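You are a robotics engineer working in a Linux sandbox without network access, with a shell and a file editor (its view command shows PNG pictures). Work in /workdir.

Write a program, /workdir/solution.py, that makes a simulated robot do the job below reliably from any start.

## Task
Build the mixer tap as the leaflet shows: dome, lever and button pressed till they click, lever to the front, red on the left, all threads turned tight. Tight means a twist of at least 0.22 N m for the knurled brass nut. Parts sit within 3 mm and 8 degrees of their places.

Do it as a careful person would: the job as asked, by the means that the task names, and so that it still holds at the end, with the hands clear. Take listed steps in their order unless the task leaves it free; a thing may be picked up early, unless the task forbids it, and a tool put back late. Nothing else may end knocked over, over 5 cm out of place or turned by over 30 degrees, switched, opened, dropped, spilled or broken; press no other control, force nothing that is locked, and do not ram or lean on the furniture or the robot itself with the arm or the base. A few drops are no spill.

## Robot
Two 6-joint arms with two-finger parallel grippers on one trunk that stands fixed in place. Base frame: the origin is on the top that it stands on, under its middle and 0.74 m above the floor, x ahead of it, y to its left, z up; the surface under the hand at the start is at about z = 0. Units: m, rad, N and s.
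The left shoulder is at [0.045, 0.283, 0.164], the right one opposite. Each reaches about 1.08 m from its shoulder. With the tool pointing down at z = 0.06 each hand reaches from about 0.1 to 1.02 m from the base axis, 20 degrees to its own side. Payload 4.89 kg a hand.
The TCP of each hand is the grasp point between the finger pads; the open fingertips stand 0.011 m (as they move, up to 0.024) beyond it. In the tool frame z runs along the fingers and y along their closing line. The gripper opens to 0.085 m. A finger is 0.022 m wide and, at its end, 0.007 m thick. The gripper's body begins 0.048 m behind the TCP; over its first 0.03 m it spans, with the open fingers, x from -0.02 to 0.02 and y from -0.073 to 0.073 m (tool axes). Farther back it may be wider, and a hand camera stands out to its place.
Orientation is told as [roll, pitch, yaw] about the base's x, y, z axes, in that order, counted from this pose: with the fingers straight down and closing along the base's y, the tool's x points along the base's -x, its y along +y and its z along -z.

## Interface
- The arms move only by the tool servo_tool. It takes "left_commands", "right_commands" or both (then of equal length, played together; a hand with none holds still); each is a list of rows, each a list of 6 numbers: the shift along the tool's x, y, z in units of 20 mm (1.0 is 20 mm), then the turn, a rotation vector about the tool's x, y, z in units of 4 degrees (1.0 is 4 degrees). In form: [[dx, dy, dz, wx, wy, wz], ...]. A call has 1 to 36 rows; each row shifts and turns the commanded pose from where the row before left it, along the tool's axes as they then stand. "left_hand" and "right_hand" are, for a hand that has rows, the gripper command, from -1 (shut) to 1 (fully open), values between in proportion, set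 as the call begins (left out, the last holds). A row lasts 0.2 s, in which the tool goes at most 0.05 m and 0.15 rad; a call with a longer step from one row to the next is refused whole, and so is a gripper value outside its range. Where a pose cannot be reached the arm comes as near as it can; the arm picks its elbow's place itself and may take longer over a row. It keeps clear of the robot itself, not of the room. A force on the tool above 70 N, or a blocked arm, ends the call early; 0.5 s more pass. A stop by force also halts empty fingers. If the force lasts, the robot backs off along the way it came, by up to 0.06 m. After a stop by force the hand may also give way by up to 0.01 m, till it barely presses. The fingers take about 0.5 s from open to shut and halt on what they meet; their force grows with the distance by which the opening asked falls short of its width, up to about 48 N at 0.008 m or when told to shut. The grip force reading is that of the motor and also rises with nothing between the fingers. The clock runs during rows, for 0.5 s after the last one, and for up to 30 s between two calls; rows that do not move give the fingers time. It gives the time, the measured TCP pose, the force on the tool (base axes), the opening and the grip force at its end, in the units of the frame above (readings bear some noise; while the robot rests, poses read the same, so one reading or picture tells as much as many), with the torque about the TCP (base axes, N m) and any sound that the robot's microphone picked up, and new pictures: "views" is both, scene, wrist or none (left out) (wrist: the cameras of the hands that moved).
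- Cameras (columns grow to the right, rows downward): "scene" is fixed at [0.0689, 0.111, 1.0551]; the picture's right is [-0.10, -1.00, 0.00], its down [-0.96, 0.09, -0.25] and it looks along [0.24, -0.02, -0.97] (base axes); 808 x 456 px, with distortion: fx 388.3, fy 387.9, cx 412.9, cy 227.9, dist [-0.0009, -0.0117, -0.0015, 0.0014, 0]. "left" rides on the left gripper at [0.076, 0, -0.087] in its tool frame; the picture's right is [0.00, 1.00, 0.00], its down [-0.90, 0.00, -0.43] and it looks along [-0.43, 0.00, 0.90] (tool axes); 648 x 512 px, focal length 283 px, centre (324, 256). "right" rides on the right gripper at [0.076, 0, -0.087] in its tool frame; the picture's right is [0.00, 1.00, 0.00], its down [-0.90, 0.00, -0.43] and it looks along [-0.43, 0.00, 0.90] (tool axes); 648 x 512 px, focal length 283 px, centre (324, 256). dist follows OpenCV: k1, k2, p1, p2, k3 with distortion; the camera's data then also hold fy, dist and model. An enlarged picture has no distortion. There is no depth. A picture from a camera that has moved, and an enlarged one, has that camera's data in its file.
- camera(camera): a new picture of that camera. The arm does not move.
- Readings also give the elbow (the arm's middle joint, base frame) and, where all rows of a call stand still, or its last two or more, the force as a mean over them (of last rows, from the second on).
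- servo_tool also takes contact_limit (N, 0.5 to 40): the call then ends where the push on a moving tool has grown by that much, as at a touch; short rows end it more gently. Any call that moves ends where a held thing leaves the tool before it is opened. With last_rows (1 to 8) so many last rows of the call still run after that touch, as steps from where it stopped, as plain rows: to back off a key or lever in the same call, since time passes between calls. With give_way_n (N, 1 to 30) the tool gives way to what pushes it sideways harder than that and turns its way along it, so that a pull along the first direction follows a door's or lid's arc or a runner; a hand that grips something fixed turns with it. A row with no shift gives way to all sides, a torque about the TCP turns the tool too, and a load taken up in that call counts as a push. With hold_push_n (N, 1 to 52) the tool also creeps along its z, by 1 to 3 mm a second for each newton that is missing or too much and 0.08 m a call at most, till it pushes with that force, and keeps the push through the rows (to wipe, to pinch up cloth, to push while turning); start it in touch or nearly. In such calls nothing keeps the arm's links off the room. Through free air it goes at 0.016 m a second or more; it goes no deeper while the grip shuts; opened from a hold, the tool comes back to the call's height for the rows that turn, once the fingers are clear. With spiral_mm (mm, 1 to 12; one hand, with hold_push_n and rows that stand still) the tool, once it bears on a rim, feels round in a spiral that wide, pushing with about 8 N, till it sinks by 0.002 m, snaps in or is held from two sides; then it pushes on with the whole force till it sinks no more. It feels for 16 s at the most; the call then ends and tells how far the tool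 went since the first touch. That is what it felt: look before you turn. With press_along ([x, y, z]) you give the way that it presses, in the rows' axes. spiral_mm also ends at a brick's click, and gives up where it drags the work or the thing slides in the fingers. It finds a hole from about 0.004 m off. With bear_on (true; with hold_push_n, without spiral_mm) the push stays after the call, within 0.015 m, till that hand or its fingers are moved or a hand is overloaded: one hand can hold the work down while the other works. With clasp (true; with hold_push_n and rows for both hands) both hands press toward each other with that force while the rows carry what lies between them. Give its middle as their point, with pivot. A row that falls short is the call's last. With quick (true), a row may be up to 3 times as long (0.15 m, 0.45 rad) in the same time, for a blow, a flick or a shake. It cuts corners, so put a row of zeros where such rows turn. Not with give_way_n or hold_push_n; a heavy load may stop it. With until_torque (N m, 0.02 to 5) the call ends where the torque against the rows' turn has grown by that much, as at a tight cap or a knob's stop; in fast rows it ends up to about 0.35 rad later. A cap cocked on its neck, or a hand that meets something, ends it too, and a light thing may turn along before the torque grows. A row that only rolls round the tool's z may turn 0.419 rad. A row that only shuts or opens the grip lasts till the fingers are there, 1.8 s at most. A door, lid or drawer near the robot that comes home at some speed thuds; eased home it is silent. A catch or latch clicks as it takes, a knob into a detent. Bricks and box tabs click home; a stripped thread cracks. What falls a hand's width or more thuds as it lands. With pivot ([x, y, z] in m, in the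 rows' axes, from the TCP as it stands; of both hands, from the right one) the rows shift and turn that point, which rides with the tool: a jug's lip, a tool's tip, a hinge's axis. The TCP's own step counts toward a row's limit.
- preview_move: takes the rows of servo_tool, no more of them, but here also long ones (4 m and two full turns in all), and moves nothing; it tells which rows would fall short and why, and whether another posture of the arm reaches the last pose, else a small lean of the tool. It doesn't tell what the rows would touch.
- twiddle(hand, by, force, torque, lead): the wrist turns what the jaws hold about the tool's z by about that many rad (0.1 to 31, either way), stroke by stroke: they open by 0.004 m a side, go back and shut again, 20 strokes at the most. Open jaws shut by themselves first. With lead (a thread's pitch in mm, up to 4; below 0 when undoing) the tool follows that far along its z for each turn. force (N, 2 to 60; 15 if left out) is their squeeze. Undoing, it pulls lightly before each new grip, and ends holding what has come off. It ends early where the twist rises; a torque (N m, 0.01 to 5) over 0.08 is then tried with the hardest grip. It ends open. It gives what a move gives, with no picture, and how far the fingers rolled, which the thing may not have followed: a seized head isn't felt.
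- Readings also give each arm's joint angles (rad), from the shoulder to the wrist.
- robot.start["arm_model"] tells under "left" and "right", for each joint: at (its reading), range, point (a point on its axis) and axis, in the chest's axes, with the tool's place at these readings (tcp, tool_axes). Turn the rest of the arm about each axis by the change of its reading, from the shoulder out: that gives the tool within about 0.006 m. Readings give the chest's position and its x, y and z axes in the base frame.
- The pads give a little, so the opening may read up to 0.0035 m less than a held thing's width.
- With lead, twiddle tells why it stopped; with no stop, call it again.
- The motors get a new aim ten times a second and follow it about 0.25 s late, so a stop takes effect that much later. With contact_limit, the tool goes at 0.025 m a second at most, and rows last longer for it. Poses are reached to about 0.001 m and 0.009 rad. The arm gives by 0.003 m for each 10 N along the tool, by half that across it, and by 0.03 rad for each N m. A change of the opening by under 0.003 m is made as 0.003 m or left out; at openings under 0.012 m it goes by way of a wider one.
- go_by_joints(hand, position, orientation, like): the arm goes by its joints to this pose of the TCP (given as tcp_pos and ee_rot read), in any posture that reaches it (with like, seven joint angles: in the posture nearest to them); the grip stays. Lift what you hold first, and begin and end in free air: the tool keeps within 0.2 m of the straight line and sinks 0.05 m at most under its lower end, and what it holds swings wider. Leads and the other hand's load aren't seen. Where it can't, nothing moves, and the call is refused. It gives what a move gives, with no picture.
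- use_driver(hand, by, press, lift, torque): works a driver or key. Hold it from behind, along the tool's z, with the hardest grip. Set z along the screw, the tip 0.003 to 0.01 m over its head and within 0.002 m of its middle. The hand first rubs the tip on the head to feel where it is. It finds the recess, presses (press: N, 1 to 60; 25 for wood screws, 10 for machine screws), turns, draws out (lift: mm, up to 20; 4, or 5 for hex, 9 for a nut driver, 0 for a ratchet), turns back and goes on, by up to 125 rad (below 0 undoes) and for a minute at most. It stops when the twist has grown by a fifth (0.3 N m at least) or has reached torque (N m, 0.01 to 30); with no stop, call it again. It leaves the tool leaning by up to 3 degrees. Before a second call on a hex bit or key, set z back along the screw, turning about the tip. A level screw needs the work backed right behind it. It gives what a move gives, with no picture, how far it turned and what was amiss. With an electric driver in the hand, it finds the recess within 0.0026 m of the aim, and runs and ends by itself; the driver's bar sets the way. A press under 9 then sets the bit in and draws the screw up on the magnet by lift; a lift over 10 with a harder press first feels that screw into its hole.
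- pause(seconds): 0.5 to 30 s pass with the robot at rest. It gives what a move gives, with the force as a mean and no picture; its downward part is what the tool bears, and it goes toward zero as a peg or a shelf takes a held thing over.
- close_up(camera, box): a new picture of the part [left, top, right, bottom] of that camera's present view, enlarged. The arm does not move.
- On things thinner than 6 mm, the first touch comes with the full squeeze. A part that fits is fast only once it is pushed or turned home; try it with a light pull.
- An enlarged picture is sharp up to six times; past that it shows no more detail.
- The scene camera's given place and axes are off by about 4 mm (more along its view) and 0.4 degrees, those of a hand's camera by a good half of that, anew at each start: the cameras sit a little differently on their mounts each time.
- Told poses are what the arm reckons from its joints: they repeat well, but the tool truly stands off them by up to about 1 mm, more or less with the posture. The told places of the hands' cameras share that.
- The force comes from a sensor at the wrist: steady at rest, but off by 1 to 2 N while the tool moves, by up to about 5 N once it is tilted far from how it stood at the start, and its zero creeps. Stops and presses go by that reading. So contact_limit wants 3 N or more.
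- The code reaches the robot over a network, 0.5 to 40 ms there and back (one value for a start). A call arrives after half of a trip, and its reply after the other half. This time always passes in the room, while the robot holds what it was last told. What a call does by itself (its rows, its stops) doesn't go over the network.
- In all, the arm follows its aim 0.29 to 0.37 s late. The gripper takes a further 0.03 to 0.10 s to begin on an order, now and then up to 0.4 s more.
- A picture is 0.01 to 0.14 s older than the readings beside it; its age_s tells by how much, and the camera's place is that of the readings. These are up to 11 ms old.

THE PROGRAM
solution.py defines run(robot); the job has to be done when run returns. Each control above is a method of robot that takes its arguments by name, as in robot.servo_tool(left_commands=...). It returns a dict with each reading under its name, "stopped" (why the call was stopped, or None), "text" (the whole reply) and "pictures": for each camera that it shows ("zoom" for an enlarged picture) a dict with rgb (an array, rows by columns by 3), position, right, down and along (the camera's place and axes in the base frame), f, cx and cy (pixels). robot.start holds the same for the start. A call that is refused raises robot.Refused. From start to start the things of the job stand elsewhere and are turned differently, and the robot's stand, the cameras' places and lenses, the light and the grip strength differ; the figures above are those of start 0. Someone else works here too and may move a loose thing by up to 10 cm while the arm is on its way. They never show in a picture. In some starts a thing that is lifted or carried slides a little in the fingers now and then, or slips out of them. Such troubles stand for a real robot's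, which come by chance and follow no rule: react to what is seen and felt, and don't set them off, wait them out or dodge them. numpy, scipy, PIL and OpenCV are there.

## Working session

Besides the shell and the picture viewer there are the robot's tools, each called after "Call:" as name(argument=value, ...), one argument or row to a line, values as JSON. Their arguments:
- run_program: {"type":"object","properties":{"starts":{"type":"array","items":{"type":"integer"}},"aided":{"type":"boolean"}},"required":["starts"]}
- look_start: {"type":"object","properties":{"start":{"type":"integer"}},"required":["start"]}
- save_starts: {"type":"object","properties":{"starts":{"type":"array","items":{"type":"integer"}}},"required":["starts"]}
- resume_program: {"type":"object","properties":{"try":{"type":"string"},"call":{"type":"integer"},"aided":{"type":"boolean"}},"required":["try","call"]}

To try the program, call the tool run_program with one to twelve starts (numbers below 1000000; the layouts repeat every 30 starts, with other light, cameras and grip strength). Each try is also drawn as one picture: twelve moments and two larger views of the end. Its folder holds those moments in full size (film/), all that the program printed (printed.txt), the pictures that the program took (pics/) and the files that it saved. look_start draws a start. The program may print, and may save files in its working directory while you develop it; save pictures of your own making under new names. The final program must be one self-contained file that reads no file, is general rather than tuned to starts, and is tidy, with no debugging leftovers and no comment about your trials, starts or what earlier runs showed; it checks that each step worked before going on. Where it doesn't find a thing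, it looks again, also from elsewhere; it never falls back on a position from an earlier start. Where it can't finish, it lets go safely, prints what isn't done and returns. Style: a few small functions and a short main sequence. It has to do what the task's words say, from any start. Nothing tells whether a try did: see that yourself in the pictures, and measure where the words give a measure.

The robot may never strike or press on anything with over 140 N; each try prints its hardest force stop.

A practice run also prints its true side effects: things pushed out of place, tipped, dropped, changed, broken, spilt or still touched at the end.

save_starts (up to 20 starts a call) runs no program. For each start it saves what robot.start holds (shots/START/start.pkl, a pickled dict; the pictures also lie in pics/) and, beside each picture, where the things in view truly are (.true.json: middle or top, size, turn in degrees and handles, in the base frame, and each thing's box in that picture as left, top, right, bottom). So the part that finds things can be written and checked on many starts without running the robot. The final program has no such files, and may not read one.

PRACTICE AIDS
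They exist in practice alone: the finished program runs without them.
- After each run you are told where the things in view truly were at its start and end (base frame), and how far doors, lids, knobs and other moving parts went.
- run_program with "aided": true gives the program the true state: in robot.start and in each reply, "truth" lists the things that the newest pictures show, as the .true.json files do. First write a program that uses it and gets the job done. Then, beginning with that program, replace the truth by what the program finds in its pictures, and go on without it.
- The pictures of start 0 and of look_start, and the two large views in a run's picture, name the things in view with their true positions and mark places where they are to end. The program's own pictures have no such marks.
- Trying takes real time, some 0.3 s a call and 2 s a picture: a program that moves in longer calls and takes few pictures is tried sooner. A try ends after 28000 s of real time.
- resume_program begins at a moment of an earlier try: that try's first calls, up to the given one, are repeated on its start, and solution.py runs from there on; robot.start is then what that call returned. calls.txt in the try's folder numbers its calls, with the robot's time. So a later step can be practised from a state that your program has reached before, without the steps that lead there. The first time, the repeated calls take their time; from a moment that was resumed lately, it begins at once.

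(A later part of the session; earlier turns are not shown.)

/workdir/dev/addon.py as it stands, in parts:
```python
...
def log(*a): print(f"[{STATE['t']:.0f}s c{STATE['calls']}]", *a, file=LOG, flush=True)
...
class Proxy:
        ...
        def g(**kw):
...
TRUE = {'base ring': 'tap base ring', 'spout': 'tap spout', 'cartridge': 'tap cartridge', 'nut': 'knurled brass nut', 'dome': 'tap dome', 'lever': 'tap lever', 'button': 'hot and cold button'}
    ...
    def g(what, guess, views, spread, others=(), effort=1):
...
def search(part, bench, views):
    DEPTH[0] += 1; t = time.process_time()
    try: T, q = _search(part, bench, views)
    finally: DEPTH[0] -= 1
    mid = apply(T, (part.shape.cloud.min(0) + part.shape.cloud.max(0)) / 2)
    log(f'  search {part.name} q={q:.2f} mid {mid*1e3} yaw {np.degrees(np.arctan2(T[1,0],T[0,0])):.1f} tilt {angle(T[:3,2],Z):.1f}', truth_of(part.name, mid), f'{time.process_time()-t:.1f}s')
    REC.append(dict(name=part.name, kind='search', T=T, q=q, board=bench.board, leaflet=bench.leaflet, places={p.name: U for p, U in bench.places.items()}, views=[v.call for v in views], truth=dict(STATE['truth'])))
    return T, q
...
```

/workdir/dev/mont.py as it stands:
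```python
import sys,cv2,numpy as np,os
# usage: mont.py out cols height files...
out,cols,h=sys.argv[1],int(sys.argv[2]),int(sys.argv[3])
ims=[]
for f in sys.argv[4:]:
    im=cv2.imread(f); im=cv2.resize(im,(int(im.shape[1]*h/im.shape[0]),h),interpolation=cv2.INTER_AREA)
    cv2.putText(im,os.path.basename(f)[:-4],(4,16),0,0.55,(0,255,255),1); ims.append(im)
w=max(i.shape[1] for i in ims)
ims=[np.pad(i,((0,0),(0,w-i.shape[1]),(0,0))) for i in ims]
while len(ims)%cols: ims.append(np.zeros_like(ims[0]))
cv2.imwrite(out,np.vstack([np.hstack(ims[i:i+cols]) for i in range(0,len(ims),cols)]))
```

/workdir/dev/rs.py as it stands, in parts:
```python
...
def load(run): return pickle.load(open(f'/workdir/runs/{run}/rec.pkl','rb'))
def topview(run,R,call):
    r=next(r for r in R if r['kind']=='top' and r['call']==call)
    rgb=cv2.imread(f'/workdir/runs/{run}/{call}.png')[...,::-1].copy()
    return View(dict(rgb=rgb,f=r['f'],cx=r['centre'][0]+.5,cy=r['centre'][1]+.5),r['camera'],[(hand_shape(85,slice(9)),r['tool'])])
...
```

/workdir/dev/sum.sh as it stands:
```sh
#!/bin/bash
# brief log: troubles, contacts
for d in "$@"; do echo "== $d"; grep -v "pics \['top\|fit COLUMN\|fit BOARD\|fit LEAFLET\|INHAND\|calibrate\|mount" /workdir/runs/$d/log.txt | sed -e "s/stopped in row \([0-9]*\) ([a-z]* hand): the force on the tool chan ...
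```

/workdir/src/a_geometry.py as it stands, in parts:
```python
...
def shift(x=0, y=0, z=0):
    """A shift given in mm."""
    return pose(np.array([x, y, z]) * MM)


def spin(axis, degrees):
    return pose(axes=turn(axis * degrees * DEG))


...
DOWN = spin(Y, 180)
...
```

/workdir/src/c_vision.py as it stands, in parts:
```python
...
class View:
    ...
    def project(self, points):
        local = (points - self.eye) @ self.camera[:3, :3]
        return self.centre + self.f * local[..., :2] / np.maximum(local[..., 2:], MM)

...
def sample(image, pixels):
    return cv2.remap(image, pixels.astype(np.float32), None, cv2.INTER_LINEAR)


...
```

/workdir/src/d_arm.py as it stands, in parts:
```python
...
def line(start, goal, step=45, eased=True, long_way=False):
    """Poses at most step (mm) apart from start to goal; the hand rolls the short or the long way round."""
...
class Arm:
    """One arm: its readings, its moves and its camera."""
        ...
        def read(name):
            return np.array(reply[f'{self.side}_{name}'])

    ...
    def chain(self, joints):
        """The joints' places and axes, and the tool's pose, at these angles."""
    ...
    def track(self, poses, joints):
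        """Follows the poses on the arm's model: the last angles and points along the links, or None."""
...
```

Call:
run_program(
  starts=[2,7,1,4,6,8,9,11],
  aided=true,
)

```text
start 2: the program ran to its end; ended at 718 s after 337 calls; force stops 0; side effects: none; picture: runs/023_start2/film.png
truly, at the start (base frame, m): tap base ring middle [0.255, 0.155, 0.026], turned -90.0 degrees; glide ring middle [0.25, 0.275, 0.029], turned -90.0 degrees; tap spout middle [0.386, 0.185, 0.049], turned -90.0 degrees; glide ring middle [0.34, 0.275, 0.029], turned -90.0 degrees; tap cartridge middle [0.23, 0.076, 0.046], turned -111.0 degrees; knurled brass nut middle [0.35, -0.13, 0.026], turned -90.0 degrees; tap dome middle [0.445, -0.13, 0.032], turned -90.0 degrees; tap lever middle [0.404, -0.235, 0.038], turned -90.0 degrees; hot and cold button middle [0.255, -0.225, 0.029], turned -90.0 degrees; tap leaflet middle [0.645, -0.065, 0.133], turned -95.0 degrees; tap body middle [0.385, 0.02, 0.072], turned -90.0 degrees; tap kit board middle [0.34, 0.02, 0.023], turned -90.0 degrees
truly, at the end (base frame, m): tap base ring middle [0.385, 0.02, 0.058], turned -91.0 degrees; glide ring middle [0.385, 0.02, 0.113], turned -90.0 degrees; tap spout middle [0.319, 0.018, 0.1], turned -89.0 degrees; glide ring middle [0.386, 0.02, 0.065], turned -90.0 degrees; tap cartridge middle [0.384, 0.02, 0.126], turned -90.0 degrees; knurled brass nut middle [0.385, 0.02, 0.125], turned -104.0 degrees; tap dome middle [0.385, 0.02, 0.129], turned -90.0 degrees; tap lever middle [0.349, 0.02, 0.163], turned -90.0 degrees; hot and cold button middle [0.385, 0.02, 0.171], turned -90.0 degrees
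spout: it slipped out of the fingers
The tap is built.

start 7: the program ran to its end; ended at 664 s after 315 calls; force stops 0; side effects: none; picture: runs/023_start7/film.png
truly, at the start (base frame, m): tap base ring middle [0.255, 0.105, 0.026], turned -90.0 degrees; glide ring middle [0.25, 0.225, 0.029], turned -90.0 degrees; tap spout middle [0.386, 0.135, 0.049], turned -90.0 degrees; glide ring middle [0.34, 0.225, 0.029], turned -90.0 degrees; tap cartridge middle [0.306, -0.265, 0.046], turned 133.0 degrees; knurled brass nut middle [0.35, -0.18, 0.026], turned -90.0 degrees; tap dome middle [0.445, -0.18, 0.032], turned -90.0 degrees; tap lever middle [0.404, -0.285, 0.038], turned -90.0 degrees; hot and cold button middle [0.255, -0.275, 0.029], turned -90.0 degrees; tap leaflet middle [0.631, 0.037, 0.133], turned -85.0 degrees; tap body middle [0.385, -0.03, 0.072], turned -90.0 degrees; tap kit board middle [0.34, -0.03, 0.023], turned -90.0 degrees
truly, at the end (base frame, m): tap base ring middle [0.385, -0.03, 0.058], turned -90.0 degrees; glide ring middle [0.385, -0.03, 0.113], turned -90.0 degrees; tap spout middle [0.319, -0.03, 0.1], turned -90.0 degrees; glide ring middle [0.385, -0.03, 0.065], turned -93.0 degrees; tap cartridge middle [0.383, -0.03, 0.126], turned -91.0 degrees; knurled brass nut middle [0.385, -0.03, 0.125], turned -104.0 degrees; tap dome middle [0.385, -0.03, 0.129], turned -90.0 degrees; tap lever middle [0.349, -0.03, 0.163], turned -90.0 degrees; hot and cold button middle [0.385, -0.03, 0.171], turned -91.0 degrees
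The tap is built.

start 1: the program ran to its end; ended at 651 s after 306 calls; force stops 0; side effects: none; picture: runs/023_start1/film.png
truly, at the start (base frame, m): tap base ring middle [0.255, 0.205, 0.026], turned -90.0 degrees; glide ring middle [0.25, 0.325, 0.029], turned -90.0 degrees; tap spout middle [0.386, 0.235, 0.049], turned -90.0 degrees; glide ring middle [0.34, 0.325, 0.029], turned -90.0 degrees; tap cartridge middle [0.199, -0.158, 0.046], turned -120.0 degrees; knurled brass nut middle [0.35, -0.08, 0.026], turned -90.0 degrees; tap dome middle [0.445, -0.08, 0.032], turned -90.0 degrees; tap lever middle [0.404, -0.185, 0.038], turned -90.0 degrees; hot and cold button middle [0.255, -0.175, 0.029], turned -90.0 degrees; tap body middle [0.385, 0.07, 0.072], turned -90.0 degrees; tap leaflet middle [0.639, -0.008, 0.133], turned -91.0 degrees; tap kit board middle [0.34, 0.07, 0.023], turned -90.0 degrees
truly, at the end (base frame, m): tap base ring middle [0.385, 0.069, 0.058], turned -90.0 degrees; glide ring middle [0.385, 0.07, 0.113], turned -90.0 degrees; tap spout middle [0.318, 0.069, 0.1], turned -90.0 degrees; glide ring middle [0.385, 0.069, 0.065], turned -90.0 degrees; tap cartridge middle [0.384, 0.07, 0.126], turned -90.0 degrees; knurled brass nut middle [0.385, 0.07, 0.125], turned -105.0 degrees; tap dome middle [0.385, 0.07, 0.129], turned -90.0 degrees; tap lever middle [0.349, 0.07, 0.163], turned -90.0 degrees; hot and cold button middle [0.385, 0.07, 0.171], turned -90.0 degrees
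The tap is built.

start 4: the program ran to its end; ended at 663 s after 310 calls; force stops 0; side effects: none; picture: runs/023_start4/film.png
truly, at the start (base frame, m): tap base ring middle [0.205, 0.205, 0.026], turned -90.0 degrees; glide ring middle [0.2, 0.325, 0.029], turned -90.0 degrees; tap spout middle [0.336, 0.235, 0.049], turned -90.0 degrees; glide ring middle [0.29, 0.325, 0.029], turned -90.0 degrees; tap cartridge middle [0.22, -0.017, 0.046], turned 131.0 degrees; knurled brass nut middle [0.3, -0.08, 0.026], turned -90.0 degrees; tap dome middle [0.395, -0.08, 0.032], turned -90.0 degrees; tap lever middle [0.354, -0.185, 0.038], turned -90.0 degrees; hot and cold button middle [0.205, -0.175, 0.029], turned -90.0 degrees; tap leaflet middle [0.581, 0.124, 0.133], turned -83.0 degrees
truly, at the end (base frame, m): tap base ring middle [0.335, 0.07, 0.058], turned -89.0 degrees; glide ring middle [0.336, 0.07, 0.113], turned -89.0 degrees; tap spout middle [0.269, 0.069, 0.1], turned -89.0 degrees; glide ring middle [0.335, 0.07, 0.065], turned -89.0 degrees; tap cartridge middle [0.333, 0.07, 0.126], turned -88.0 degrees; knurled brass nut middle [0.335, 0.07, 0.125], turned -104.0 degrees; tap dome middle [0.335, 0.07, 0.129], turned -90.0 degrees; tap lever middle [0.299, 0.068, 0.163], turned -87.0 degrees; hot and cold button middle [0.335, 0.07, 0.171], turned -87.0 degrees; tap leaflet middle [0.581, 0.124, 0.133], turned -83.0 degrees
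The tap is built.

start 6: the program ran to its end; ended at 610 s after 315 calls; force stops 0; side effects: none; picture: runs/023_start6/film.png
truly, at the start (base frame, m): tap base ring middle [0.205, 0.105, 0.026], turned -90.0 degrees; glide ring middle [0.2, 0.225, 0.029], turned -90.0 degrees; tap spout middle [0.134, -0.132, 0.032], turned -17.0 degrees; glide ring middle [0.29, 0.225, 0.029], turned -90.0 degrees; tap cartridge middle [0.185, 0.024, 0.046], turned 113.0 degrees; knurled brass nut middle [0.3, -0.18, 0.026], turned -90.0 degrees; tap dome middle [0.395, -0.18, 0.032], turned -90.0 degrees; tap lever middle [0.354, -0.285, 0.038], turned -90.0 degrees; hot and cold button middle [0.205, -0.275, 0.029], turned -90.0 degrees; tap leaflet middle [0.573, -0.071, 0.133], turned -89.0 degrees; tap body middle [0.335, -0.03, 0.072], turned -90.0 degrees; tap kit board middle [0.29, -0.03, 0.023], turned -90.0 degrees
truly, at the end (base frame, m): tap base ring middle [0.335, -0.03, 0.058], turned -90.0 degrees; tap spout middle [0.268, -0.031, 0.1], turned -90.0 degrees; tap dome middle [0.335, -0.03, 0.129], turned -90.0 degrees; tap lever middle [0.299, -0.03, 0.163], turned -90.0 degrees; hot and cold button middle [0.205, -0.275, 0.029], turned -90.0 degrees
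button: no hand can get at it
button: no hand can get at it
button: no hand can get at it
button: no hand can get at it
button: no hand can get at it
Stopped: DEV survey limit. Not done: button

start 8: the program crashed; ended at 128 s after 91 calls; force stops 0; side effects: none; picture: runs/023_start8/film.png
truly, at the start (base frame, m): tap base ring middle [0.155, 0.105, 0.026], turned -90.0 degrees; glide ring middle [0.15, 0.225, 0.029], turned -90.0 degrees; tap spout middle [0.286, 0.135, 0.049], turned -90.0 degrees; glide ring middle [0.24, 0.225, 0.029], turned -90.0 degrees; tap cartridge middle [0.095, -0.162, 0.046], turned 113.0 degrees; knurled brass nut middle [0.25, -0.18, 0.026], turned -90.0 degrees; tap dome middle [0.345, -0.18, 0.032], turned -90.0 degrees; tap lever middle [0.304, -0.285, 0.038], turned -90.0 degrees; tap leaflet middle [0.556, -0.101, 0.133], turned -88.0 degrees; tap body middle [0.285, -0.03, 0.072], turned -90.0 degrees
truly, at the end (base frame, m): tap base ring middle [0.155, 0.105, 0.026], turned -90.0 degrees; glide ring middle [0.15, 0.225, 0.029], turned -90.0 degrees; tap spout middle [0.286, 0.135, 0.049], turned -90.0 degrees; glide ring middle [0.24, 0.225, 0.029], turned -90.0 degrees; tap cartridge middle [0.095, -0.162, 0.046], turned 113.0 degrees; knurled brass nut middle [0.25, -0.18, 0.026], turned -90.0 degrees; tap dome middle [0.345, -0.18, 0.032], turned -90.0 degrees; tap lever middle [0.304, -0.285, 0.038], turned -90.0 degrees; hot and cold button middle [0.155, -0.275, 0.029], turned -90.0 degrees; tap body middle [0.285, -0.03, 0.072], turned -90.0 degrees; tap kit board middle [0.24, -0.03, 0.023], turned -90.0 degrees; tap leaflet middle [0.556, -0.101, 0.133], turned -88.0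 degrees
 commanded pose is now the measured one)
base ring: the left arm did not get there (stopped in row 4 (left hand): the arm was blocked (forearm on something outside); the commanded pose is now the measured one)
base ring: the left arm did not get there (stopped in row 3 (left hand): the arm was blocked (forearm on something outside); the commanded pose is now the measured one)
base ring: the left arm did not get there (stopped in row 3 (left hand): the arm was blocked (forearm on something outside); the commanded pose is now the measured one)
base ring: the left arm did not get there (stopped in row 3 (left hand): the arm was blocked (forearm on something outside); the commanded pose is now the measured one)
base ring: the left arm did not get there (stopped in row 4 (left hand): the arm was blocked (forearm on something outside); the commanded pose is now the measured one)
base ring: the left arm did not get there (stopped in row 4 (left hand): the arm was blocked (forearm on something outside); the commanded pose is now the measured one)
Stopped: the base ring could not be fitted. Not done: base ring, lower glide ring, spout, upper glide ring, cartridge, nut, dome, lever, button
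Traceback (most recent call last):
  File "solution.py", line 1289, in run
    try: (globals().get('dev_run') or _run)(Proxy(robot))
         ~~~~~~~~~~~~~~~~~~~~~~~~~~~~~~~~~~^^^^^^^^^^^^^^
  File "solution.py", line 1210, in run
    job.finish()
    ~~~~~~~~~~^^
  File "solution.py", line 1321, in _fin
    _finish(job)
    ~~~~~~~^^^^^
  File "solution.py", line 1316, in g
    snapshot(self); return f(self, *a)
                           ~^^^^^^^^^^
  File "solution.py", line 1280, in g
    try: r = f(self, *a, **k)
             ~^^^^^^^^^^^^^^^
  File "solution.py", line 1198, in finish
    self.park(arm)
    ~~~~~~~~~^^^^^
  File "solution.py", line 832, in park
    self.travel(arm, goal)
    ~~~~~~~~~~~^^^^^^^^^^^
  File "solution.py", line 827, in travel
    arm.go(route[0], width)
    ~~~~~~^^^^^^^^^^^^^^^^^
  File "solution.py", line 513, in go
    raise Trouble(f'the {self.side} arm did not get there ({stopped})')
<run_path>.Trouble: the left arm did not get there (stopped in row 4 (left hand): the arm was blocked; the commanded pose is now the measured one)

start 9: the program ran to its end; ended at 683 s after 315 calls; force stops 0; side effects: none; picture: runs/023_start9/film.png
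truly, at the start (base frame, m): tap base ring middle [0.205, 0.155, 0.026], turned -90.0 degrees; glide ring middle [0.2, 0.275, 0.029], turned -90.0 degrees; tap spout middle [0.336, 0.185, 0.049], turned -90.0 degrees; glide ring middle [0.29, 0.275, 0.029], turned -90.0 degrees; tap cartridge middle [0.149, -0.203, 0.046], turned -43.0 degrees; knurled brass nut middle [0.3, -0.13, 0.026], turned -90.0 degrees; tap dome middle [0.395, -0.13, 0.032], turned -90.0 degrees; tap lever middle [0.354, -0.235, 0.038], turned -90.0 degrees; hot and cold button middle [0.205, -0.225, 0.029], turned -90.0 degrees; tap leaflet middle [0.589, 0.015, 0.133], turned -92.0 degrees; tap body middle [0.335, 0.02, 0.072], turned -90.0 degrees
truly, at the end (base frame, m): tap base ring middle [0.335, 0.02, 0.058], turned -89.0 degrees; glide ring middle [0.335, 0.02, 0.113], turned -89.0 degrees; tap spout middle [0.268, 0.019, 0.1], turned -89.0 degrees; glide ring middle [0.335, 0.02, 0.065], turned -89.0 degrees; tap cartridge middle [0.333, 0.02, 0.126], turned -90.0 degrees; knurled brass nut middle [0.335, 0.02, 0.125], turned -104.0 degrees; tap dome middle [0.335, 0.02, 0.129], turned -90.0 degrees; tap lever middle [0.299, 0.02, 0.163], turned -89.0 degrees; hot and cold button middle [0.335, 0.02, 0.171], turned -89.0 degrees
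The tap is built.

start 11: the program ran to its end; ended at 675 s after 323 calls; force stops 0; side effects: none; picture: runs/023_start11/film.png
truly, at the start (base frame, m): tap base ring middle [0.255, 0.055, 0.026], turned -90.0 degrees; glide ring middle [0.25, 0.175, 0.029], turned -90.0 degrees; tap spout middle [0.386, 0.085, 0.049], turned -90.0 degrees; glide ring middle [0.34, 0.175, 0.029], turned -90.0 degrees; tap cartridge middle [0.211, -0.205, 0.046], turned 82.0 degrees; knurled brass nut middle [0.35, -0.23, 0.026], turned -90.0 degrees; tap dome middle [0.445, -0.23, 0.032], turned -90.0 degrees; tap lever middle [0.404, -0.335, 0.038], turned -90.0 degrees; hot and cold button middle [0.255, -0.325, 0.029], turned -90.0 degrees; tap leaflet middle [0.644, -0.187, 0.133], turned -88.0 degrees; tap body middle [0.385, -0.08, 0.072], turned -90.0 degrees; tap kit board middle [0.34, -0.08, 0.023], turned -90.0 degrees
truly, at the end (base frame, m): tap base ring middle [0.385, -0.08, 0.058], turned -90.0 degrees; glide ring middle [0.385, -0.08, 0.113], turned -89.0 degrees; tap spout middle [0.318, -0.081, 0.1], turned -90.0 degrees; glide ring middle [0.385, -0.08, 0.065], turned -90.0 degrees; tap cartridge middle [0.384, -0.08, 0.126], turned -90.0 degrees; knurled brass nut middle [0.385, -0.08, 0.125], turned -105.0 degrees; tap dome middle [0.385, -0.08, 0.129], turned -90.0 degrees; tap lever middle [0.349, -0.081, 0.163], turned -89.0 degrees; hot and cold button middle [0.385, -0.08, 0.171], turned -89.0 degrees; tap leaflet middle [0.644, -0.187, 0.133], turned -88.0 degrees
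button: the fingers missed it
The tap is built.
```

```bash
cd /workdir; dev/sum.sh 023_start8 | head -24 | cut -c1-200; python - <<'E'
import pickle
s=pickle.load(open('/workdir/shots/8/start.pkl','rb'))
import numpy as np
np.set_printoptions(suppress=True,precision=3)
for k,v in s['arm_model']['left'].items(): print(k,np.array(v))
E
ls runs/023_start8/film
```

```text
== 023_start8
[0s c0] find_bench
[62s c24] survey
[80s c42] search cartridge q=0.85 mid [ 94.67 -163.54 44.7 ] yaw -157.9 tilt 0.6 TRUE [ 95. -162. 46.] yaw 203 tilt 0 5.9s
[80s c42] pick_up base ring
[92s c44] {} [162.6 90.8 400.5] F [-0.2, -0.1, 0.2] w 70.5 ['the left forearm leant on something, up to 45 N', 'hardest press of base, trunk or arm so far: 33 N', 'stops 
[92s c44] TROUBLE in pick_up the left arm did not get there ( the arm was blocked (forearm on something outside); the commanded pose is now the measured one)
[92s c44] pick_up base ring
[94s c46] {} [156.1 99.6 399.8] F [-0.2, 0.1, -0.2] w 70.5 ['the left forearm leant on something, up to 34 N', 'hardest press of base, trunk or arm so far: 33 N', 'stops 
[94s c46] TROUBLE in pick_up the left arm did not get there ( the arm was blocked (forearm on something outside); the commanded pose is now the measured one)
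[94s c46] pick_up base ring
[95s c48] {} [155.7 100.8 398.6] F [0.6, -0.1, -0.1] w 70.5 ['the left forearm leant on something, up to 91 N', 'hardest press of base, trunk or arm so far: 85 N', 'stops
[95s c48] TROUBLE in pick_up the left arm did not get there ( the arm was blocked (forearm on something outside); the commanded pose is now the measured one)
[95s c48] pick_up base ring
[97s c50] {} [156.7 101.2 398.7] F [-0.2, -0.1, 0.1] w 70.5 ['the left forearm leant on something, up to 63 N', 'hardest press of base, trunk or arm so far: 85 N', 'stops
[97s c50] TROUBLE in pick_up the left arm did not get there ( the arm was blocked (forearm on something outside); the commanded pose is now the measured one)
[97s c50] pick_up base ring
[98s c52] {} [156.5 101.2 398. ] F [-0.2, 0.0, 0.0] w 70.5 ['the left forearm leant on something, up to 69 N', 'hardest press of base, trunk or arm so far: 85 N', 'stops 
[98s c52] TROUBLE in pick_up the left arm did not get there ( the arm was blocked (forearm on something outside); the commanded pose is now the measured one)
[98s c52] pick_up base ring
[99s c54] {} [155.8 101.7 397.3] F [-0.2, -0.1, 0.2] w 70.5 ['the left forearm leant on something, up to 68 N', 'hardest press of base, trunk or arm so far: 85 N', 'stops
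[99s c54] TROUBLE in pick_up the left arm did not get there ( the arm was blocked (forearm on something outside); the commanded pose is now the measured one)
[99s c54] pick_up base ring
[101s c56] {} [155.8 101.6 397.1] F [-0.2, -0.1, 0.1] w 70.5 ['the left forearm leant on something, up to 55 N', 'hardest press of base, trunk or arm so far: 85 N', 'stop
at [0.42  0.273 0.    1.245 1.518 1.571 0.421]
range [[-2.967  2.967]
 [-1.658  1.955]
 [ 0.     0.   ]
 [ 0.035  2.862]
 [-1.152  4.765]
 [-2.967  2.967]
 [-3.054  3.054]]
point [[0.06  0.42  0.   ]
 [0.004 0.294 0.   ]
 [0.004 0.294 0.   ]
 [0.162 0.367 0.409]
 [0.519 0.207 0.43 ]
 [0.467 0.091 0.43 ]
 [0.559 0.051 0.33 ]]
axis [[ 0.     0.    -1.   ]
 [ 0.407  0.913  0.   ]
 [ 0.     0.     0.   ]
 [ 0.407  0.913  0.   ]
 [-0.407 -0.913  0.   ]
 [ 0.913 -0.407  0.   ]
 [-0.001  0.     1.   ]]
slides [False False False False False False False]
tcp [0.559 0.051 0.188]
tool_axes [[-1.    -0.001 -0.001]
 [-0.001  1.     0.   ]
 [ 0.001  0.    -1.   ]]
00_0s.png
01_21s.png
02_26s.png
03_44s.png
04_52s.png
05_70s.png
06_76s.png
07_94s.png
08_99s.png
09_112s.png
10_119s.png
11_128s.png
```

View /workdir/runs/023_start8/film.png

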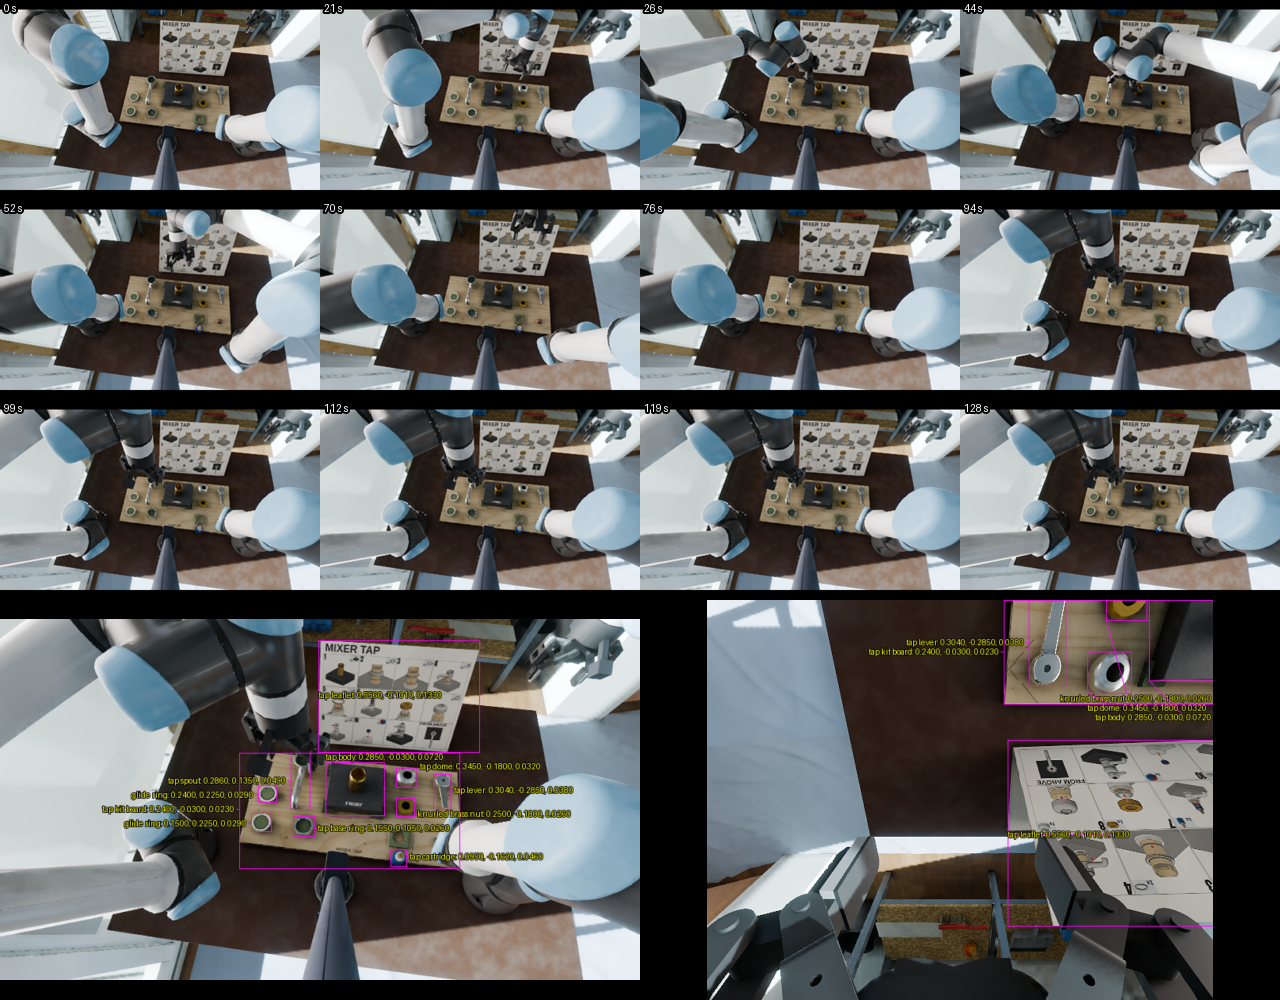

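```bash
cd /workdir; cat > dev/fk.py <<'E'
exec(open('/workdir/dev/eng.py').read())
exec(open('/workdir/src/f_plan.py').read())
class R: pass
def arm_of(n,side):
    r=R(); r.start=pickle.load(open(f'/workdir/shots/{n}/start.pkl','rb')); return Arm(r,side)
E
cat > /tmp/t.py <<'E'
exec(open('/workdir/dev/fk.py').read())
a=arm_of(8,'left')
for goal in (shift(450,420,350),shift(162,91,400),shift(155,105,300),shift(155,105,200),shift(155,105,110),shift(155,105,40),shift(150,225,110)):
    j,_=a.track(line(a.aim,goal@spin(Z,-15)@DOWN),a.joints); print(goal[:3,3],np.degrees(j).round(),a.chain(j)[0][3:5].round(3).tolist())
E
python /tmp/t.py; python dev/mont.py /tmp/m.png 3 340 $(for i in 8 1 2 3 4 5 6 7 9 10 11 12; do ls shots/$i/pics/*scene.png; done)
```

```text
[0.45 0.42 0.35] [-20. -17.   0. 104.  87.  90. -35.] [[-0.055, 0.371, 0.57], [0.313, 0.505, 0.592]]
[0.16 0.09 0.4 ] [ 50. -23.   0. 100.  77.  90.  35.] [[-0.052, 0.542, 0.556], [0.195, 0.249, 0.642]]
[0.15 0.1  0.3 ] [ 49. -27.   0. 117.  90.  90.  34.] [[-0.071, 0.56, 0.543], [0.186, 0.264, 0.542]]
[0.15 0.1  0.2 ] [ 49. -24.   0. 131. 106.  90.  34.] [[-0.061, 0.549, 0.551], [0.186, 0.264, 0.442]]
[0.15 0.1  0.11] [ 49. -17.   0. 141. 124.  90.  34.] [[-0.027, 0.51, 0.57], [0.186, 0.264, 0.352]]
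[0.15 0.1  0.04] [ 49.  -6.   0. 147. 141.  90.  34.] [[0.024, 0.451, 0.586], [0.186, 0.264, 0.282]]
[0.15 0.23 0.11] [ 27. -47.   0. 152. 105.  90.  12.] [[-0.221, 0.553, 0.454], [0.118, 0.383, 0.352]]
```

View /tmp/m.png

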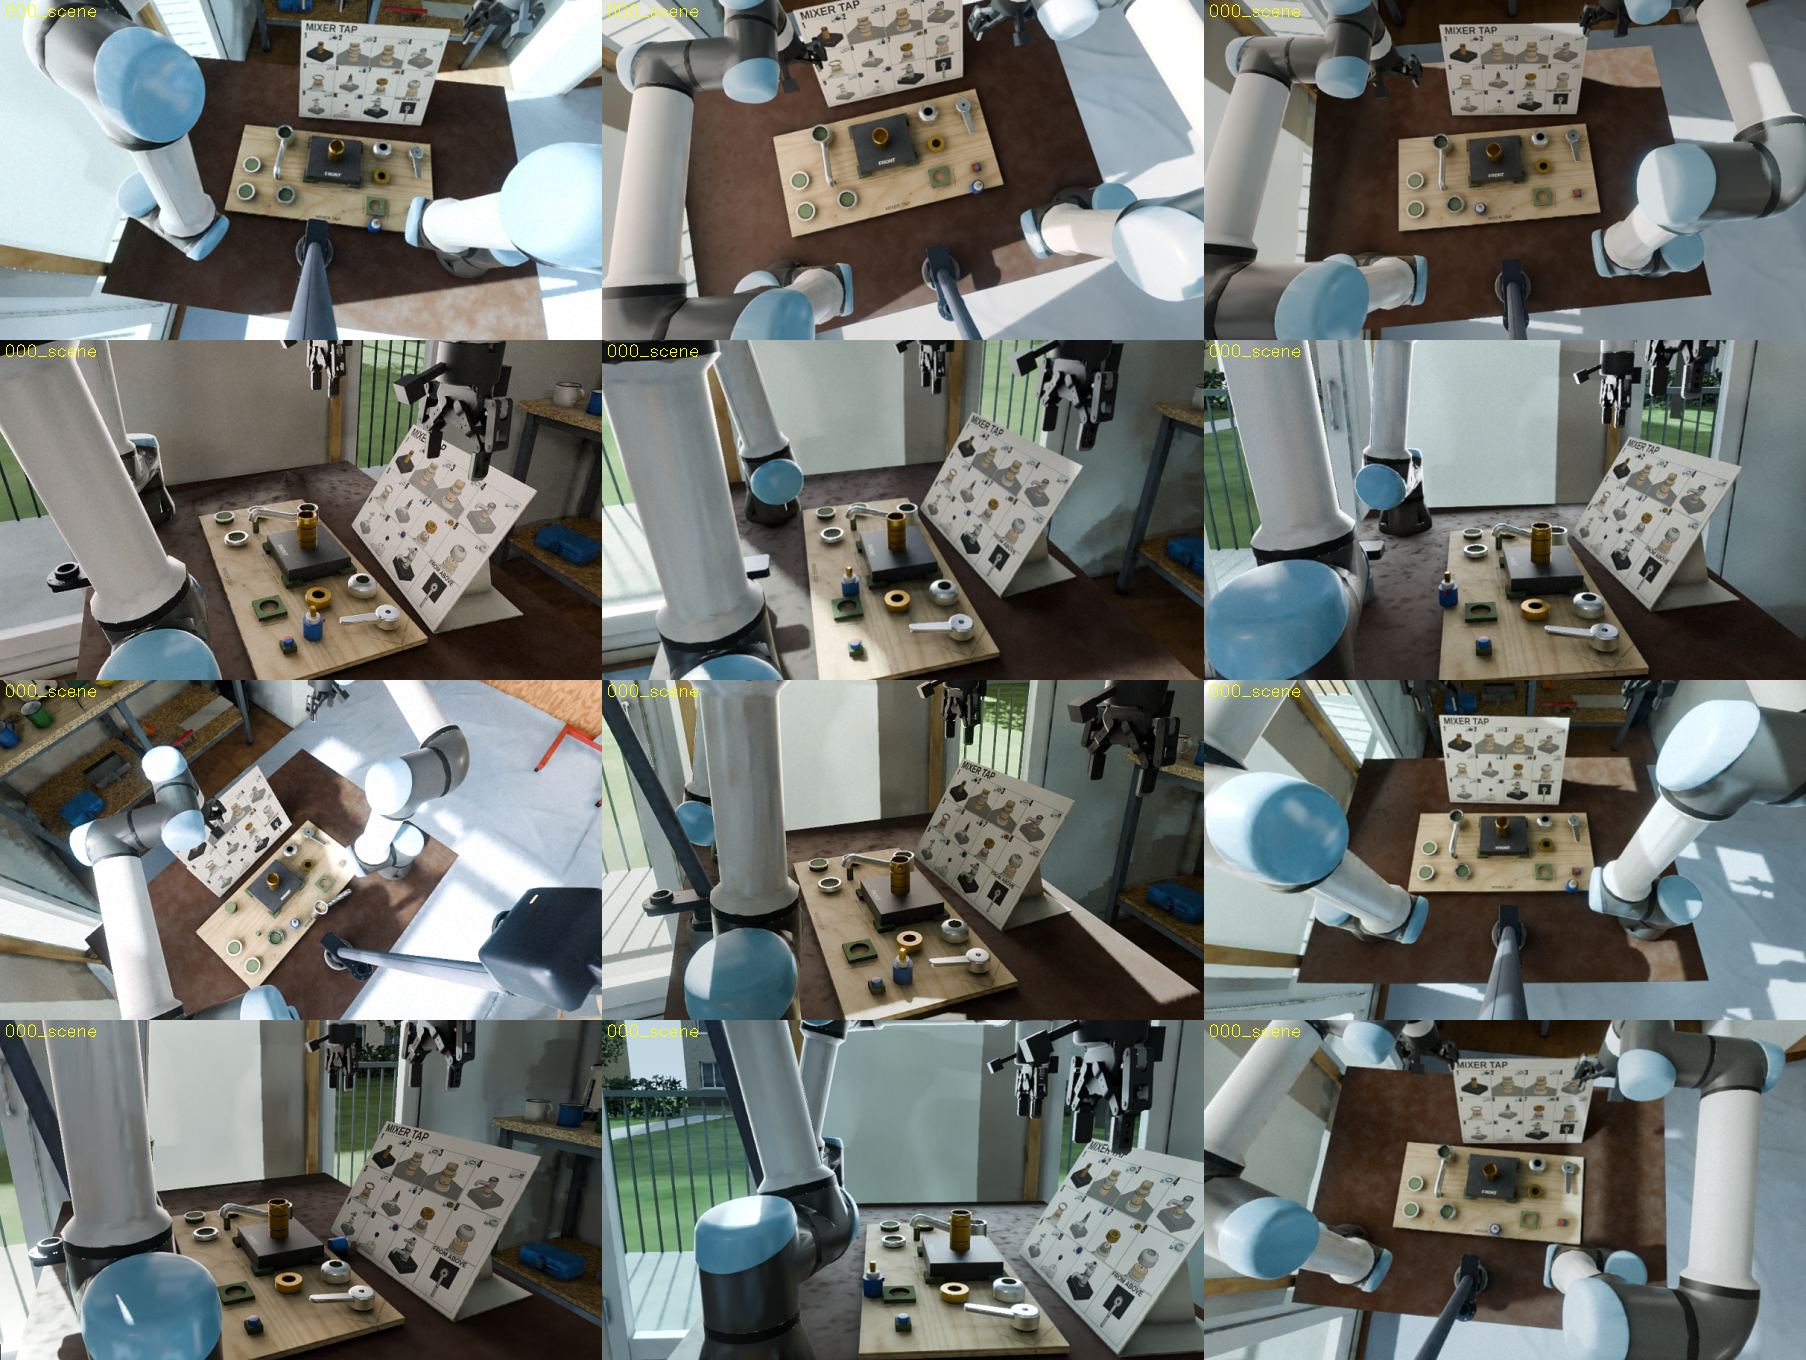

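```bash
cd /workdir; dev/sum.sh 023_start6 | awk '/pick_up button/{f=1} f' | head -12 | cut -c1-260; dev/sum.sh 023_start2 023_start11 | grep -A7 -B3 "TROUBLE in pick_up" | cut -c1-200; cat > /tmp/t.py <<'E'
exec(open('/workdir/dev/rs.py').read())
for n in (1,2,4,6,7,8,9,11):
    run=f'023_start{n}'; R=load(run); s=next(r for r in R if r['kind']=='search'); b=s['board'][:3,3]; out=[]
    for c in s['views']:
        v=topview(run,R,c)
        for sg in (1,-1):
            ys=b[1]+sg*np.arange(0.45,0.72,0.001); xs=b[0]+np.arange(-0.1,0.2,0.005)
            P=np.dstack([*np.meshgrid(xs,ys),np.zeros((len(ys),len(xs)))]); im=sample(v.rgb,v.project(P)).astype(float)
            ok=(im.sum(2)>0); g=np.abs(np.log(im[2:]+25)-np.log(im[:-2]+25)).sum(2)*(ok[2:]&ok[:-2]); g=np.median(g,1)
            if g.max()>0.3: out.append(round(ys[1+g.argmax()]-b[1],3))
    print(n,b.round(3),out)
for n in range(30):
    t=json.load(open(glob.glob(f'/workdir/shots/{n}/pics/*scene.true.json')[0])); t=t if isinstance(t,list) else t['things']
    d={x['name']:x for x in t}; k='tap dome' if 'tap dome' in d else None
    print(n,(np.array(d[k].get('centre',d[k].get('middle')))[:2]-(0.105,-0.15)).round(2) if k else None,end='; ')
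E
python /tmp/t.py
```

```text
[512s c229] pick_up button
[512s c229] TROUBLE in pick_up no hand can get at it
[512s c229] survey
[524s c246] search button q=0.44 mid [255.83 -12.55 25.83] yaw 104.3 tilt 74.8 TRUE [ 205. -275. 29.] yaw 0 tilt 0 5.0s
[524s c246] pick_up button
[524s c246] TROUBLE in pick_up no hand can get at it
[524s c246] survey
[544s c263] search button q=0.83 mid [396.76 125.68 18.6 ] yaw -49.5 tilt 149.5 TRUE [ 205. -275. 29.] yaw 0 tilt 0 5.8s
[544s c263] pick_up button
[544s c263] TROUBLE in pick_up no hand can get at it
[544s c263] survey
[563s c280] search button q=0.80 mid [276.4 218.87 16.96] yaw -77.2 tilt 120.9 TRUE [ 205. -275. 29.] yaw 0 tilt 0 5.9s
[467s c237] fit button q=1.01 d=[-1.65 0.38 1.43] dr=[ 0.11 0.02 -0.3 ] mid [ 254.87 -325.2 30.53] yaw 0.0 tilt 0.1 TRUE [ 255. -325. 29.] yaw 0 tilt 0 pics [237]
[472s c239] {lim: 8} [ 256.5 -323.1 56.2] F [-0.8, -0.5, 1.3] w 30.8 []
[476s c242] TROUBLE in take the fingers missed it
[476s c242] TROUBLE in pick_up the fingers missed it
[476s c242] pick_up button
[477s c244] take right button grasp [ 1.16 1.16 31.14] r[-4.71 11.38 44.83] open 30 b=True
[477s c245] fit button q=1.03 d=[-0.04 0.05 0.13] dr=[ 0.04 -0.12 -1.06] mid [ 254.81 -325.16 30.66] yaw -1.1 tilt 0.2 TRUE [ 255. -325. 29.] yaw -1 tilt 0 pics [245]
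[481s c247] {lim: 8} [ 256.2 -324. 54.2] F [0.1, 0.0, 2.7] w 30.0 []
[484s c249] put_on right
[488s c254] fit lever q=0.60 d=[ 0.08 -0.34 1.82] dr=[0.02 0.04 0.68] mid [349.65 -80.76 163.45] yaw 0.8 tilt 0.0 TRUE [349. -81. 163.] yaw 1 tilt 0 pics [253, 254]
[494s c256] {lim: 7} [387.2 -79.1 199.4] F [-1.3, 0.1, 1.3] w 17.9 ["TOUCH7
1 [ 0.39  0.07 -0.  ] [np.float64(-0.6), np.float64(0.599)]
2 [ 0.39  0.02 -0.  ] [np.float64(-0.599), np.float64(0.6)]
4 [0.34 0.07 0.  ] [np.float64(-0.601), np.float64(0.598)]
6 [ 0.34 -0.03 -0.  ] [np.float64(-0.598), np.float64(0.599)]
7 [ 0.39 -0.03 -0.  ] [np.float64(-0.599), np.float64(0.597)]
8 [ 0.28 -0.03  0.  ] [np.float64(-0.601), np.float64(0.598)]
9 [0.34 0.02 0.  ] [np.float64(-0.601), np.float64(0.6)]
11 [ 0.39 -0.08  0.  ] [np.float64(-0.601), np.float64(0.598)]
0 [0.29 0.02]; 1 [0.34 0.07]; 2 [0.34 0.02]; 3 [0.34 0.02]; 4 [0.29 0.07]; 5 [0.34 0.02]; 6 [ 0.29 -0.03]; 7 [ 0.34 -0.03]; 8 [ 0.24 -0.03]; 9 [0.29 0.02]; 10 [0.29 0.02]; 11 [ 0.34 -0.08]; 12 [ 0.29 -0.03]; 13 [0.29 0.02]; 14 [0.29 0.02]; 15 [0.34 0.02]; 16 [0.29 0.02]; 17 [0.34 0.07]; 18 [0.29 0.07]; 19 [0.34 0.02]; 20 [0.34 0.02]; 21 [0.29 0.02]; 22 [0.34 0.02]; 23 [0.34 0.07]; 24 [ 0.29 -0.03]; 25 [0.34 0.07]; 26 [0.29 0.02]; 27 [0.29 0.02]; 28 [ 0.29 -0.03]; 29 [0.29 0.07]; 
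```

```bash
cd /workdir; cat > /tmp/t.py <<'E'
import re,glob,numpy as np,collections
np.set_printoptions(suppress=True,precision=2)
D=collections.defaultdict(list); P=collections.defaultdict(list)
for f in sorted(glob.glob('/workdir/runs/02[23]_*/log.txt')):
    L=open(f).read().split('\n'); cur=None
    for i,l in enumerate(L):
        m=re.search(r'\] take (\w+) (.*) grasp',l)
        if m:
            k=re.search(r'q=([\d.]+).*mid \[(.*?)\].*TRUE \[(.*?)\]',L[i+1])
            if k: D[m[2]].append(np.r_[np.array(k[2].split(),float)-np.array(k[3].split(),float),float(k[1])])
        m=re.search(r'\] inspect \w+ (.*)',l)
        if m: cur=m[1]
        m=re.search(r'proud (.*)',l)
        if m: P[cur].append(float(m[1]))
for k,v in D.items(): v=np.array(v); print(k,len(v),'mean',v.mean(0),'sd',v.std(0),'z',v[:,2].round(1))
for k,v in P.items(): print(k,sorted(v))
E
python /tmp/t.py; dev/sum.sh 023_start2 | awk '/pick_up spout/{f=1} f' | head -24 | cut -c1-200;  grep preview runs/023_start6/log.txt | head -5 | cut -c1-300
```

```text
base ring 11 mean [-0.18  0.14  0.4   0.83] sd [0.48 0.17 0.27 0.04] z [ 0.2  0.7  0.3  0.2  0.5  0.5  0.2  0.6  0.3 -0.   1. ]
lower glide ring 11 mean [-0.21  0.18  0.71  0.8 ] sd [0.58 0.26 0.31 0.03] z [0.5 1.  0.6 0.6 0.9 0.7 0.5 0.9 0.5 0.3 1.4]
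spout 12 mean [0.32 0.31 0.14 0.73] sd [0.68 0.61 0.41 0.03] z [-0.1  0.5  0.4  0.1  0.1  0.4 -0.1 -0.3  0.3 -0.7  0.   0.9]
upper glide ring 11 mean [-0.17  0.17  0.74  0.81] sd [0.47 0.29 0.32 0.03] z [0.5 1.3 0.8 0.5 0.8 0.4 0.6 0.7 0.6 0.5 1.4]
cartridge 11 mean [-0.12 -0.12  0.2   0.97] sd [0.27 0.36 0.21 0.05] z [0.  0.5 0.2 0.1 0.2 0.7 0.1 0.  0.  0.1 0.2]
nut 9 mean [-0.57 -0.76  2.08  0.82] sd [0.22 0.2  0.26 0.01] z [2.4 2.  1.9 2.6 1.9 2.1 1.6 2.1 2.1]
dome 9 mean [-0.04 -0.31  0.17  0.83] sd [0.23 0.19 0.23 0.04] z [ 0.5  0.2 -0.1  0.5  0.1  0.3 -0.2  0.1  0.1]
lever 9 mean [ 0.63 -0.11 -1.07  0.63] sd [0.38 0.23 0.35 0.05] z [-0.5 -1.  -0.9 -1.3 -1.5 -1.4 -0.6 -1.5 -0.8]
button 9 mean [-0.2  -0.34  0.92  0.98] sd [0.19 0.17 0.38 0.03] z [0.6 0.7 1.  1.5 1.7 0.5 0.8 0.8 0.9]
base ring [-0.06, -0.05, 0.28, 0.29, 0.44, 0.49, 0.66, 0.78, 0.96, 0.97, 1.01]
lower glide ring [0.31, 0.38, 0.52, 0.78, 0.89, 1.02, 1.04, 1.07, 1.12, 1.18, 1.4]
spout [0.62, 0.62, 0.67, 0.82, 0.89, 1.01, 1.09, 1.24, 1.28, 1.41, 1.42, 1.58]
upper glide ring [0.54, 0.57, 0.64, 0.96, 0.98, 0.98, 1.02, 1.12, 1.23, 1.27, 1.27]
cartridge [0.97, 1.22, 1.27, 1.39, 1.49, 1.52, 1.6, 1.6, 1.67, 1.67, 1.69, 1.7, 1.72, 1.74, 1.75, 1.78, 1.78, 1.81, 1.82, 1.82, 1.84, 1.84, 1.85, 1.85, 1.86, 1.87, 1.87, 1.88, 1.9, 1.9, 1.9, 1.9, 1.9, 1.91, 1.91, 1.92, 1.94, 1.96, 1.96, 1.97, 1.98, 1.98, 1.98, 1.99, 2.0, 2.0, 2.03, 2.03, 2.07, 2.12, 2.12, 2.18, 2.2, 14.56, 16.39, 16.88, 17.67, 18.96, 19.41, 19.61]
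nut [0.99, 1.1, 1.12, 1.22, 1.68, 1.73, 2.0, 2.08, 2.33, 2.4, 5.05, 5.43, 5.7, 5.78, 5.86, 6.16, 6.42, 6.59, 6.73]
dome [0.24, 0.38, 0.43, 0.55, 0.63, 0.64, 0.66, 1.0, 1.02, 1.5, 1.57, 1.65, 1.65, 1.79, 1.82, 1.9, 2.1, 2.19]
lever [-0.14, 0.13, 0.15, 0.31, 0.32, 0.36, 0.57, 0.61, 0.97, 1.15, 1.37, 1.58, 1.64, 1.66, 1.77, 1.78, 1.83, 2.08]
button [0.15, 0.16, 0.19, 0.19, 0.3, 0.38, 0.45, 0.5, 1.17, 1.26, 1.5, 1.51, 1.55]
[153s c80] pick_up spout
[158s c82] take left spout grasp [ 0. 0. 53.5] r[ -0. -0. -90.] open 66 b=True
[158s c84] fit spout q=0.74 d=[0.04 0.2 0.68] dr=[-0.06 -0.21 -0.58] mid [386.29 185.74 48.91] yaw -0.7 tilt 0.2 TRUE [386. 185. 49.] yaw 0 tilt 0 pics [83, 84]
[162s c86] {lim: 8} [452.5 185. 68.6] F [0.2, 0.0, 0.4] w 66.0 []
[165s c88] put_on left
[167s c90] {} [450.3 179.5 226.8] F [0.6, 0.5, -0.2] w 0.0 [' the held thing left the tool; the commanded pose is now the measured one']
[168s c91] TROUBLE in put_on it slipped out of the fingers
[168s c91] survey
[180s c108] search spout q=0.67 mid [394.7 183.27 65.82] yaw -0.6 tilt 15.2 TRUE [394. 184. 68.] yaw 0 tilt 16 13.6s
[180s c108] pick_up spout
[206s c111] take left spout grasp [ 0. 0. 53.5] r[ -0. -0. -90.] open 66 b=True
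[206s c113] fit spout q=0.74 d=[-0.53 0.62 2.16] dr=[ 1.21 -0.23 -0.19] mid [394.11 183.42 67.66] yaw -0.8 tilt 15.6 TRUE [394. 184. 68.] yaw 0 tilt 16 pics [112, 113]
[210s c115] {lim: 8} [452.6 181.1 104.3] F [0.0, 0.0, 0.4] w 66.3 []
[213s c117] put_on left
[221s c124] {lim: 7} [385.7 19.5 177.6] F [0.1, 0.9, -3.7] w 54.0 []
[226s c125] {lim: 18} [385.4 19.4 121. ] F [-3.1, 5.9, 7.7] w 54.0 []
[231s c128] inspect left spout
[234s c131] fit spout q=0.71 d=[ 0.5 -0.26 1.24] dr=[-0.4 -1.55 1.21] mid [318.69 18.47 99.92] yaw 1.2 tilt 1.6 TRUE [319. 19. 101.] yaw 1 tilt 1 pics [130, 131]
[234s c131] fit spout q=0.70 d=[ 0.37 -0.24 -0.46] dr=[-0.52 -1.56 1.35] mid [318.56 18.39 100.21] yaw 1.3 tilt 1.6 TRUE [319. 19. 101.] yaw 1 tilt 1 pics [130, 131]
[234s c131] -> proud 1.24
[234s c131] pick_up upper glide ring
[239s c133] take left upper glide ring grasp [-0. 0. 17.5] r[ -0. -0. -45.] open 66 b=True
[239s c134] fit lower glide ring q=0.81 d=[-0.44 0.22 0.85] dr=[ 0.12 -0.21 0. ] mid [250.04 275.23 29.62] yaw -0.1 tilt 0.2 TRUE [250. 275. 29.] yaw 0 tilt 0 pics [134]
[243s c136] {lim: 8} [249.7 275.2 45.3] F [0.9, 0.4, 0.2] w 66.3 []
```

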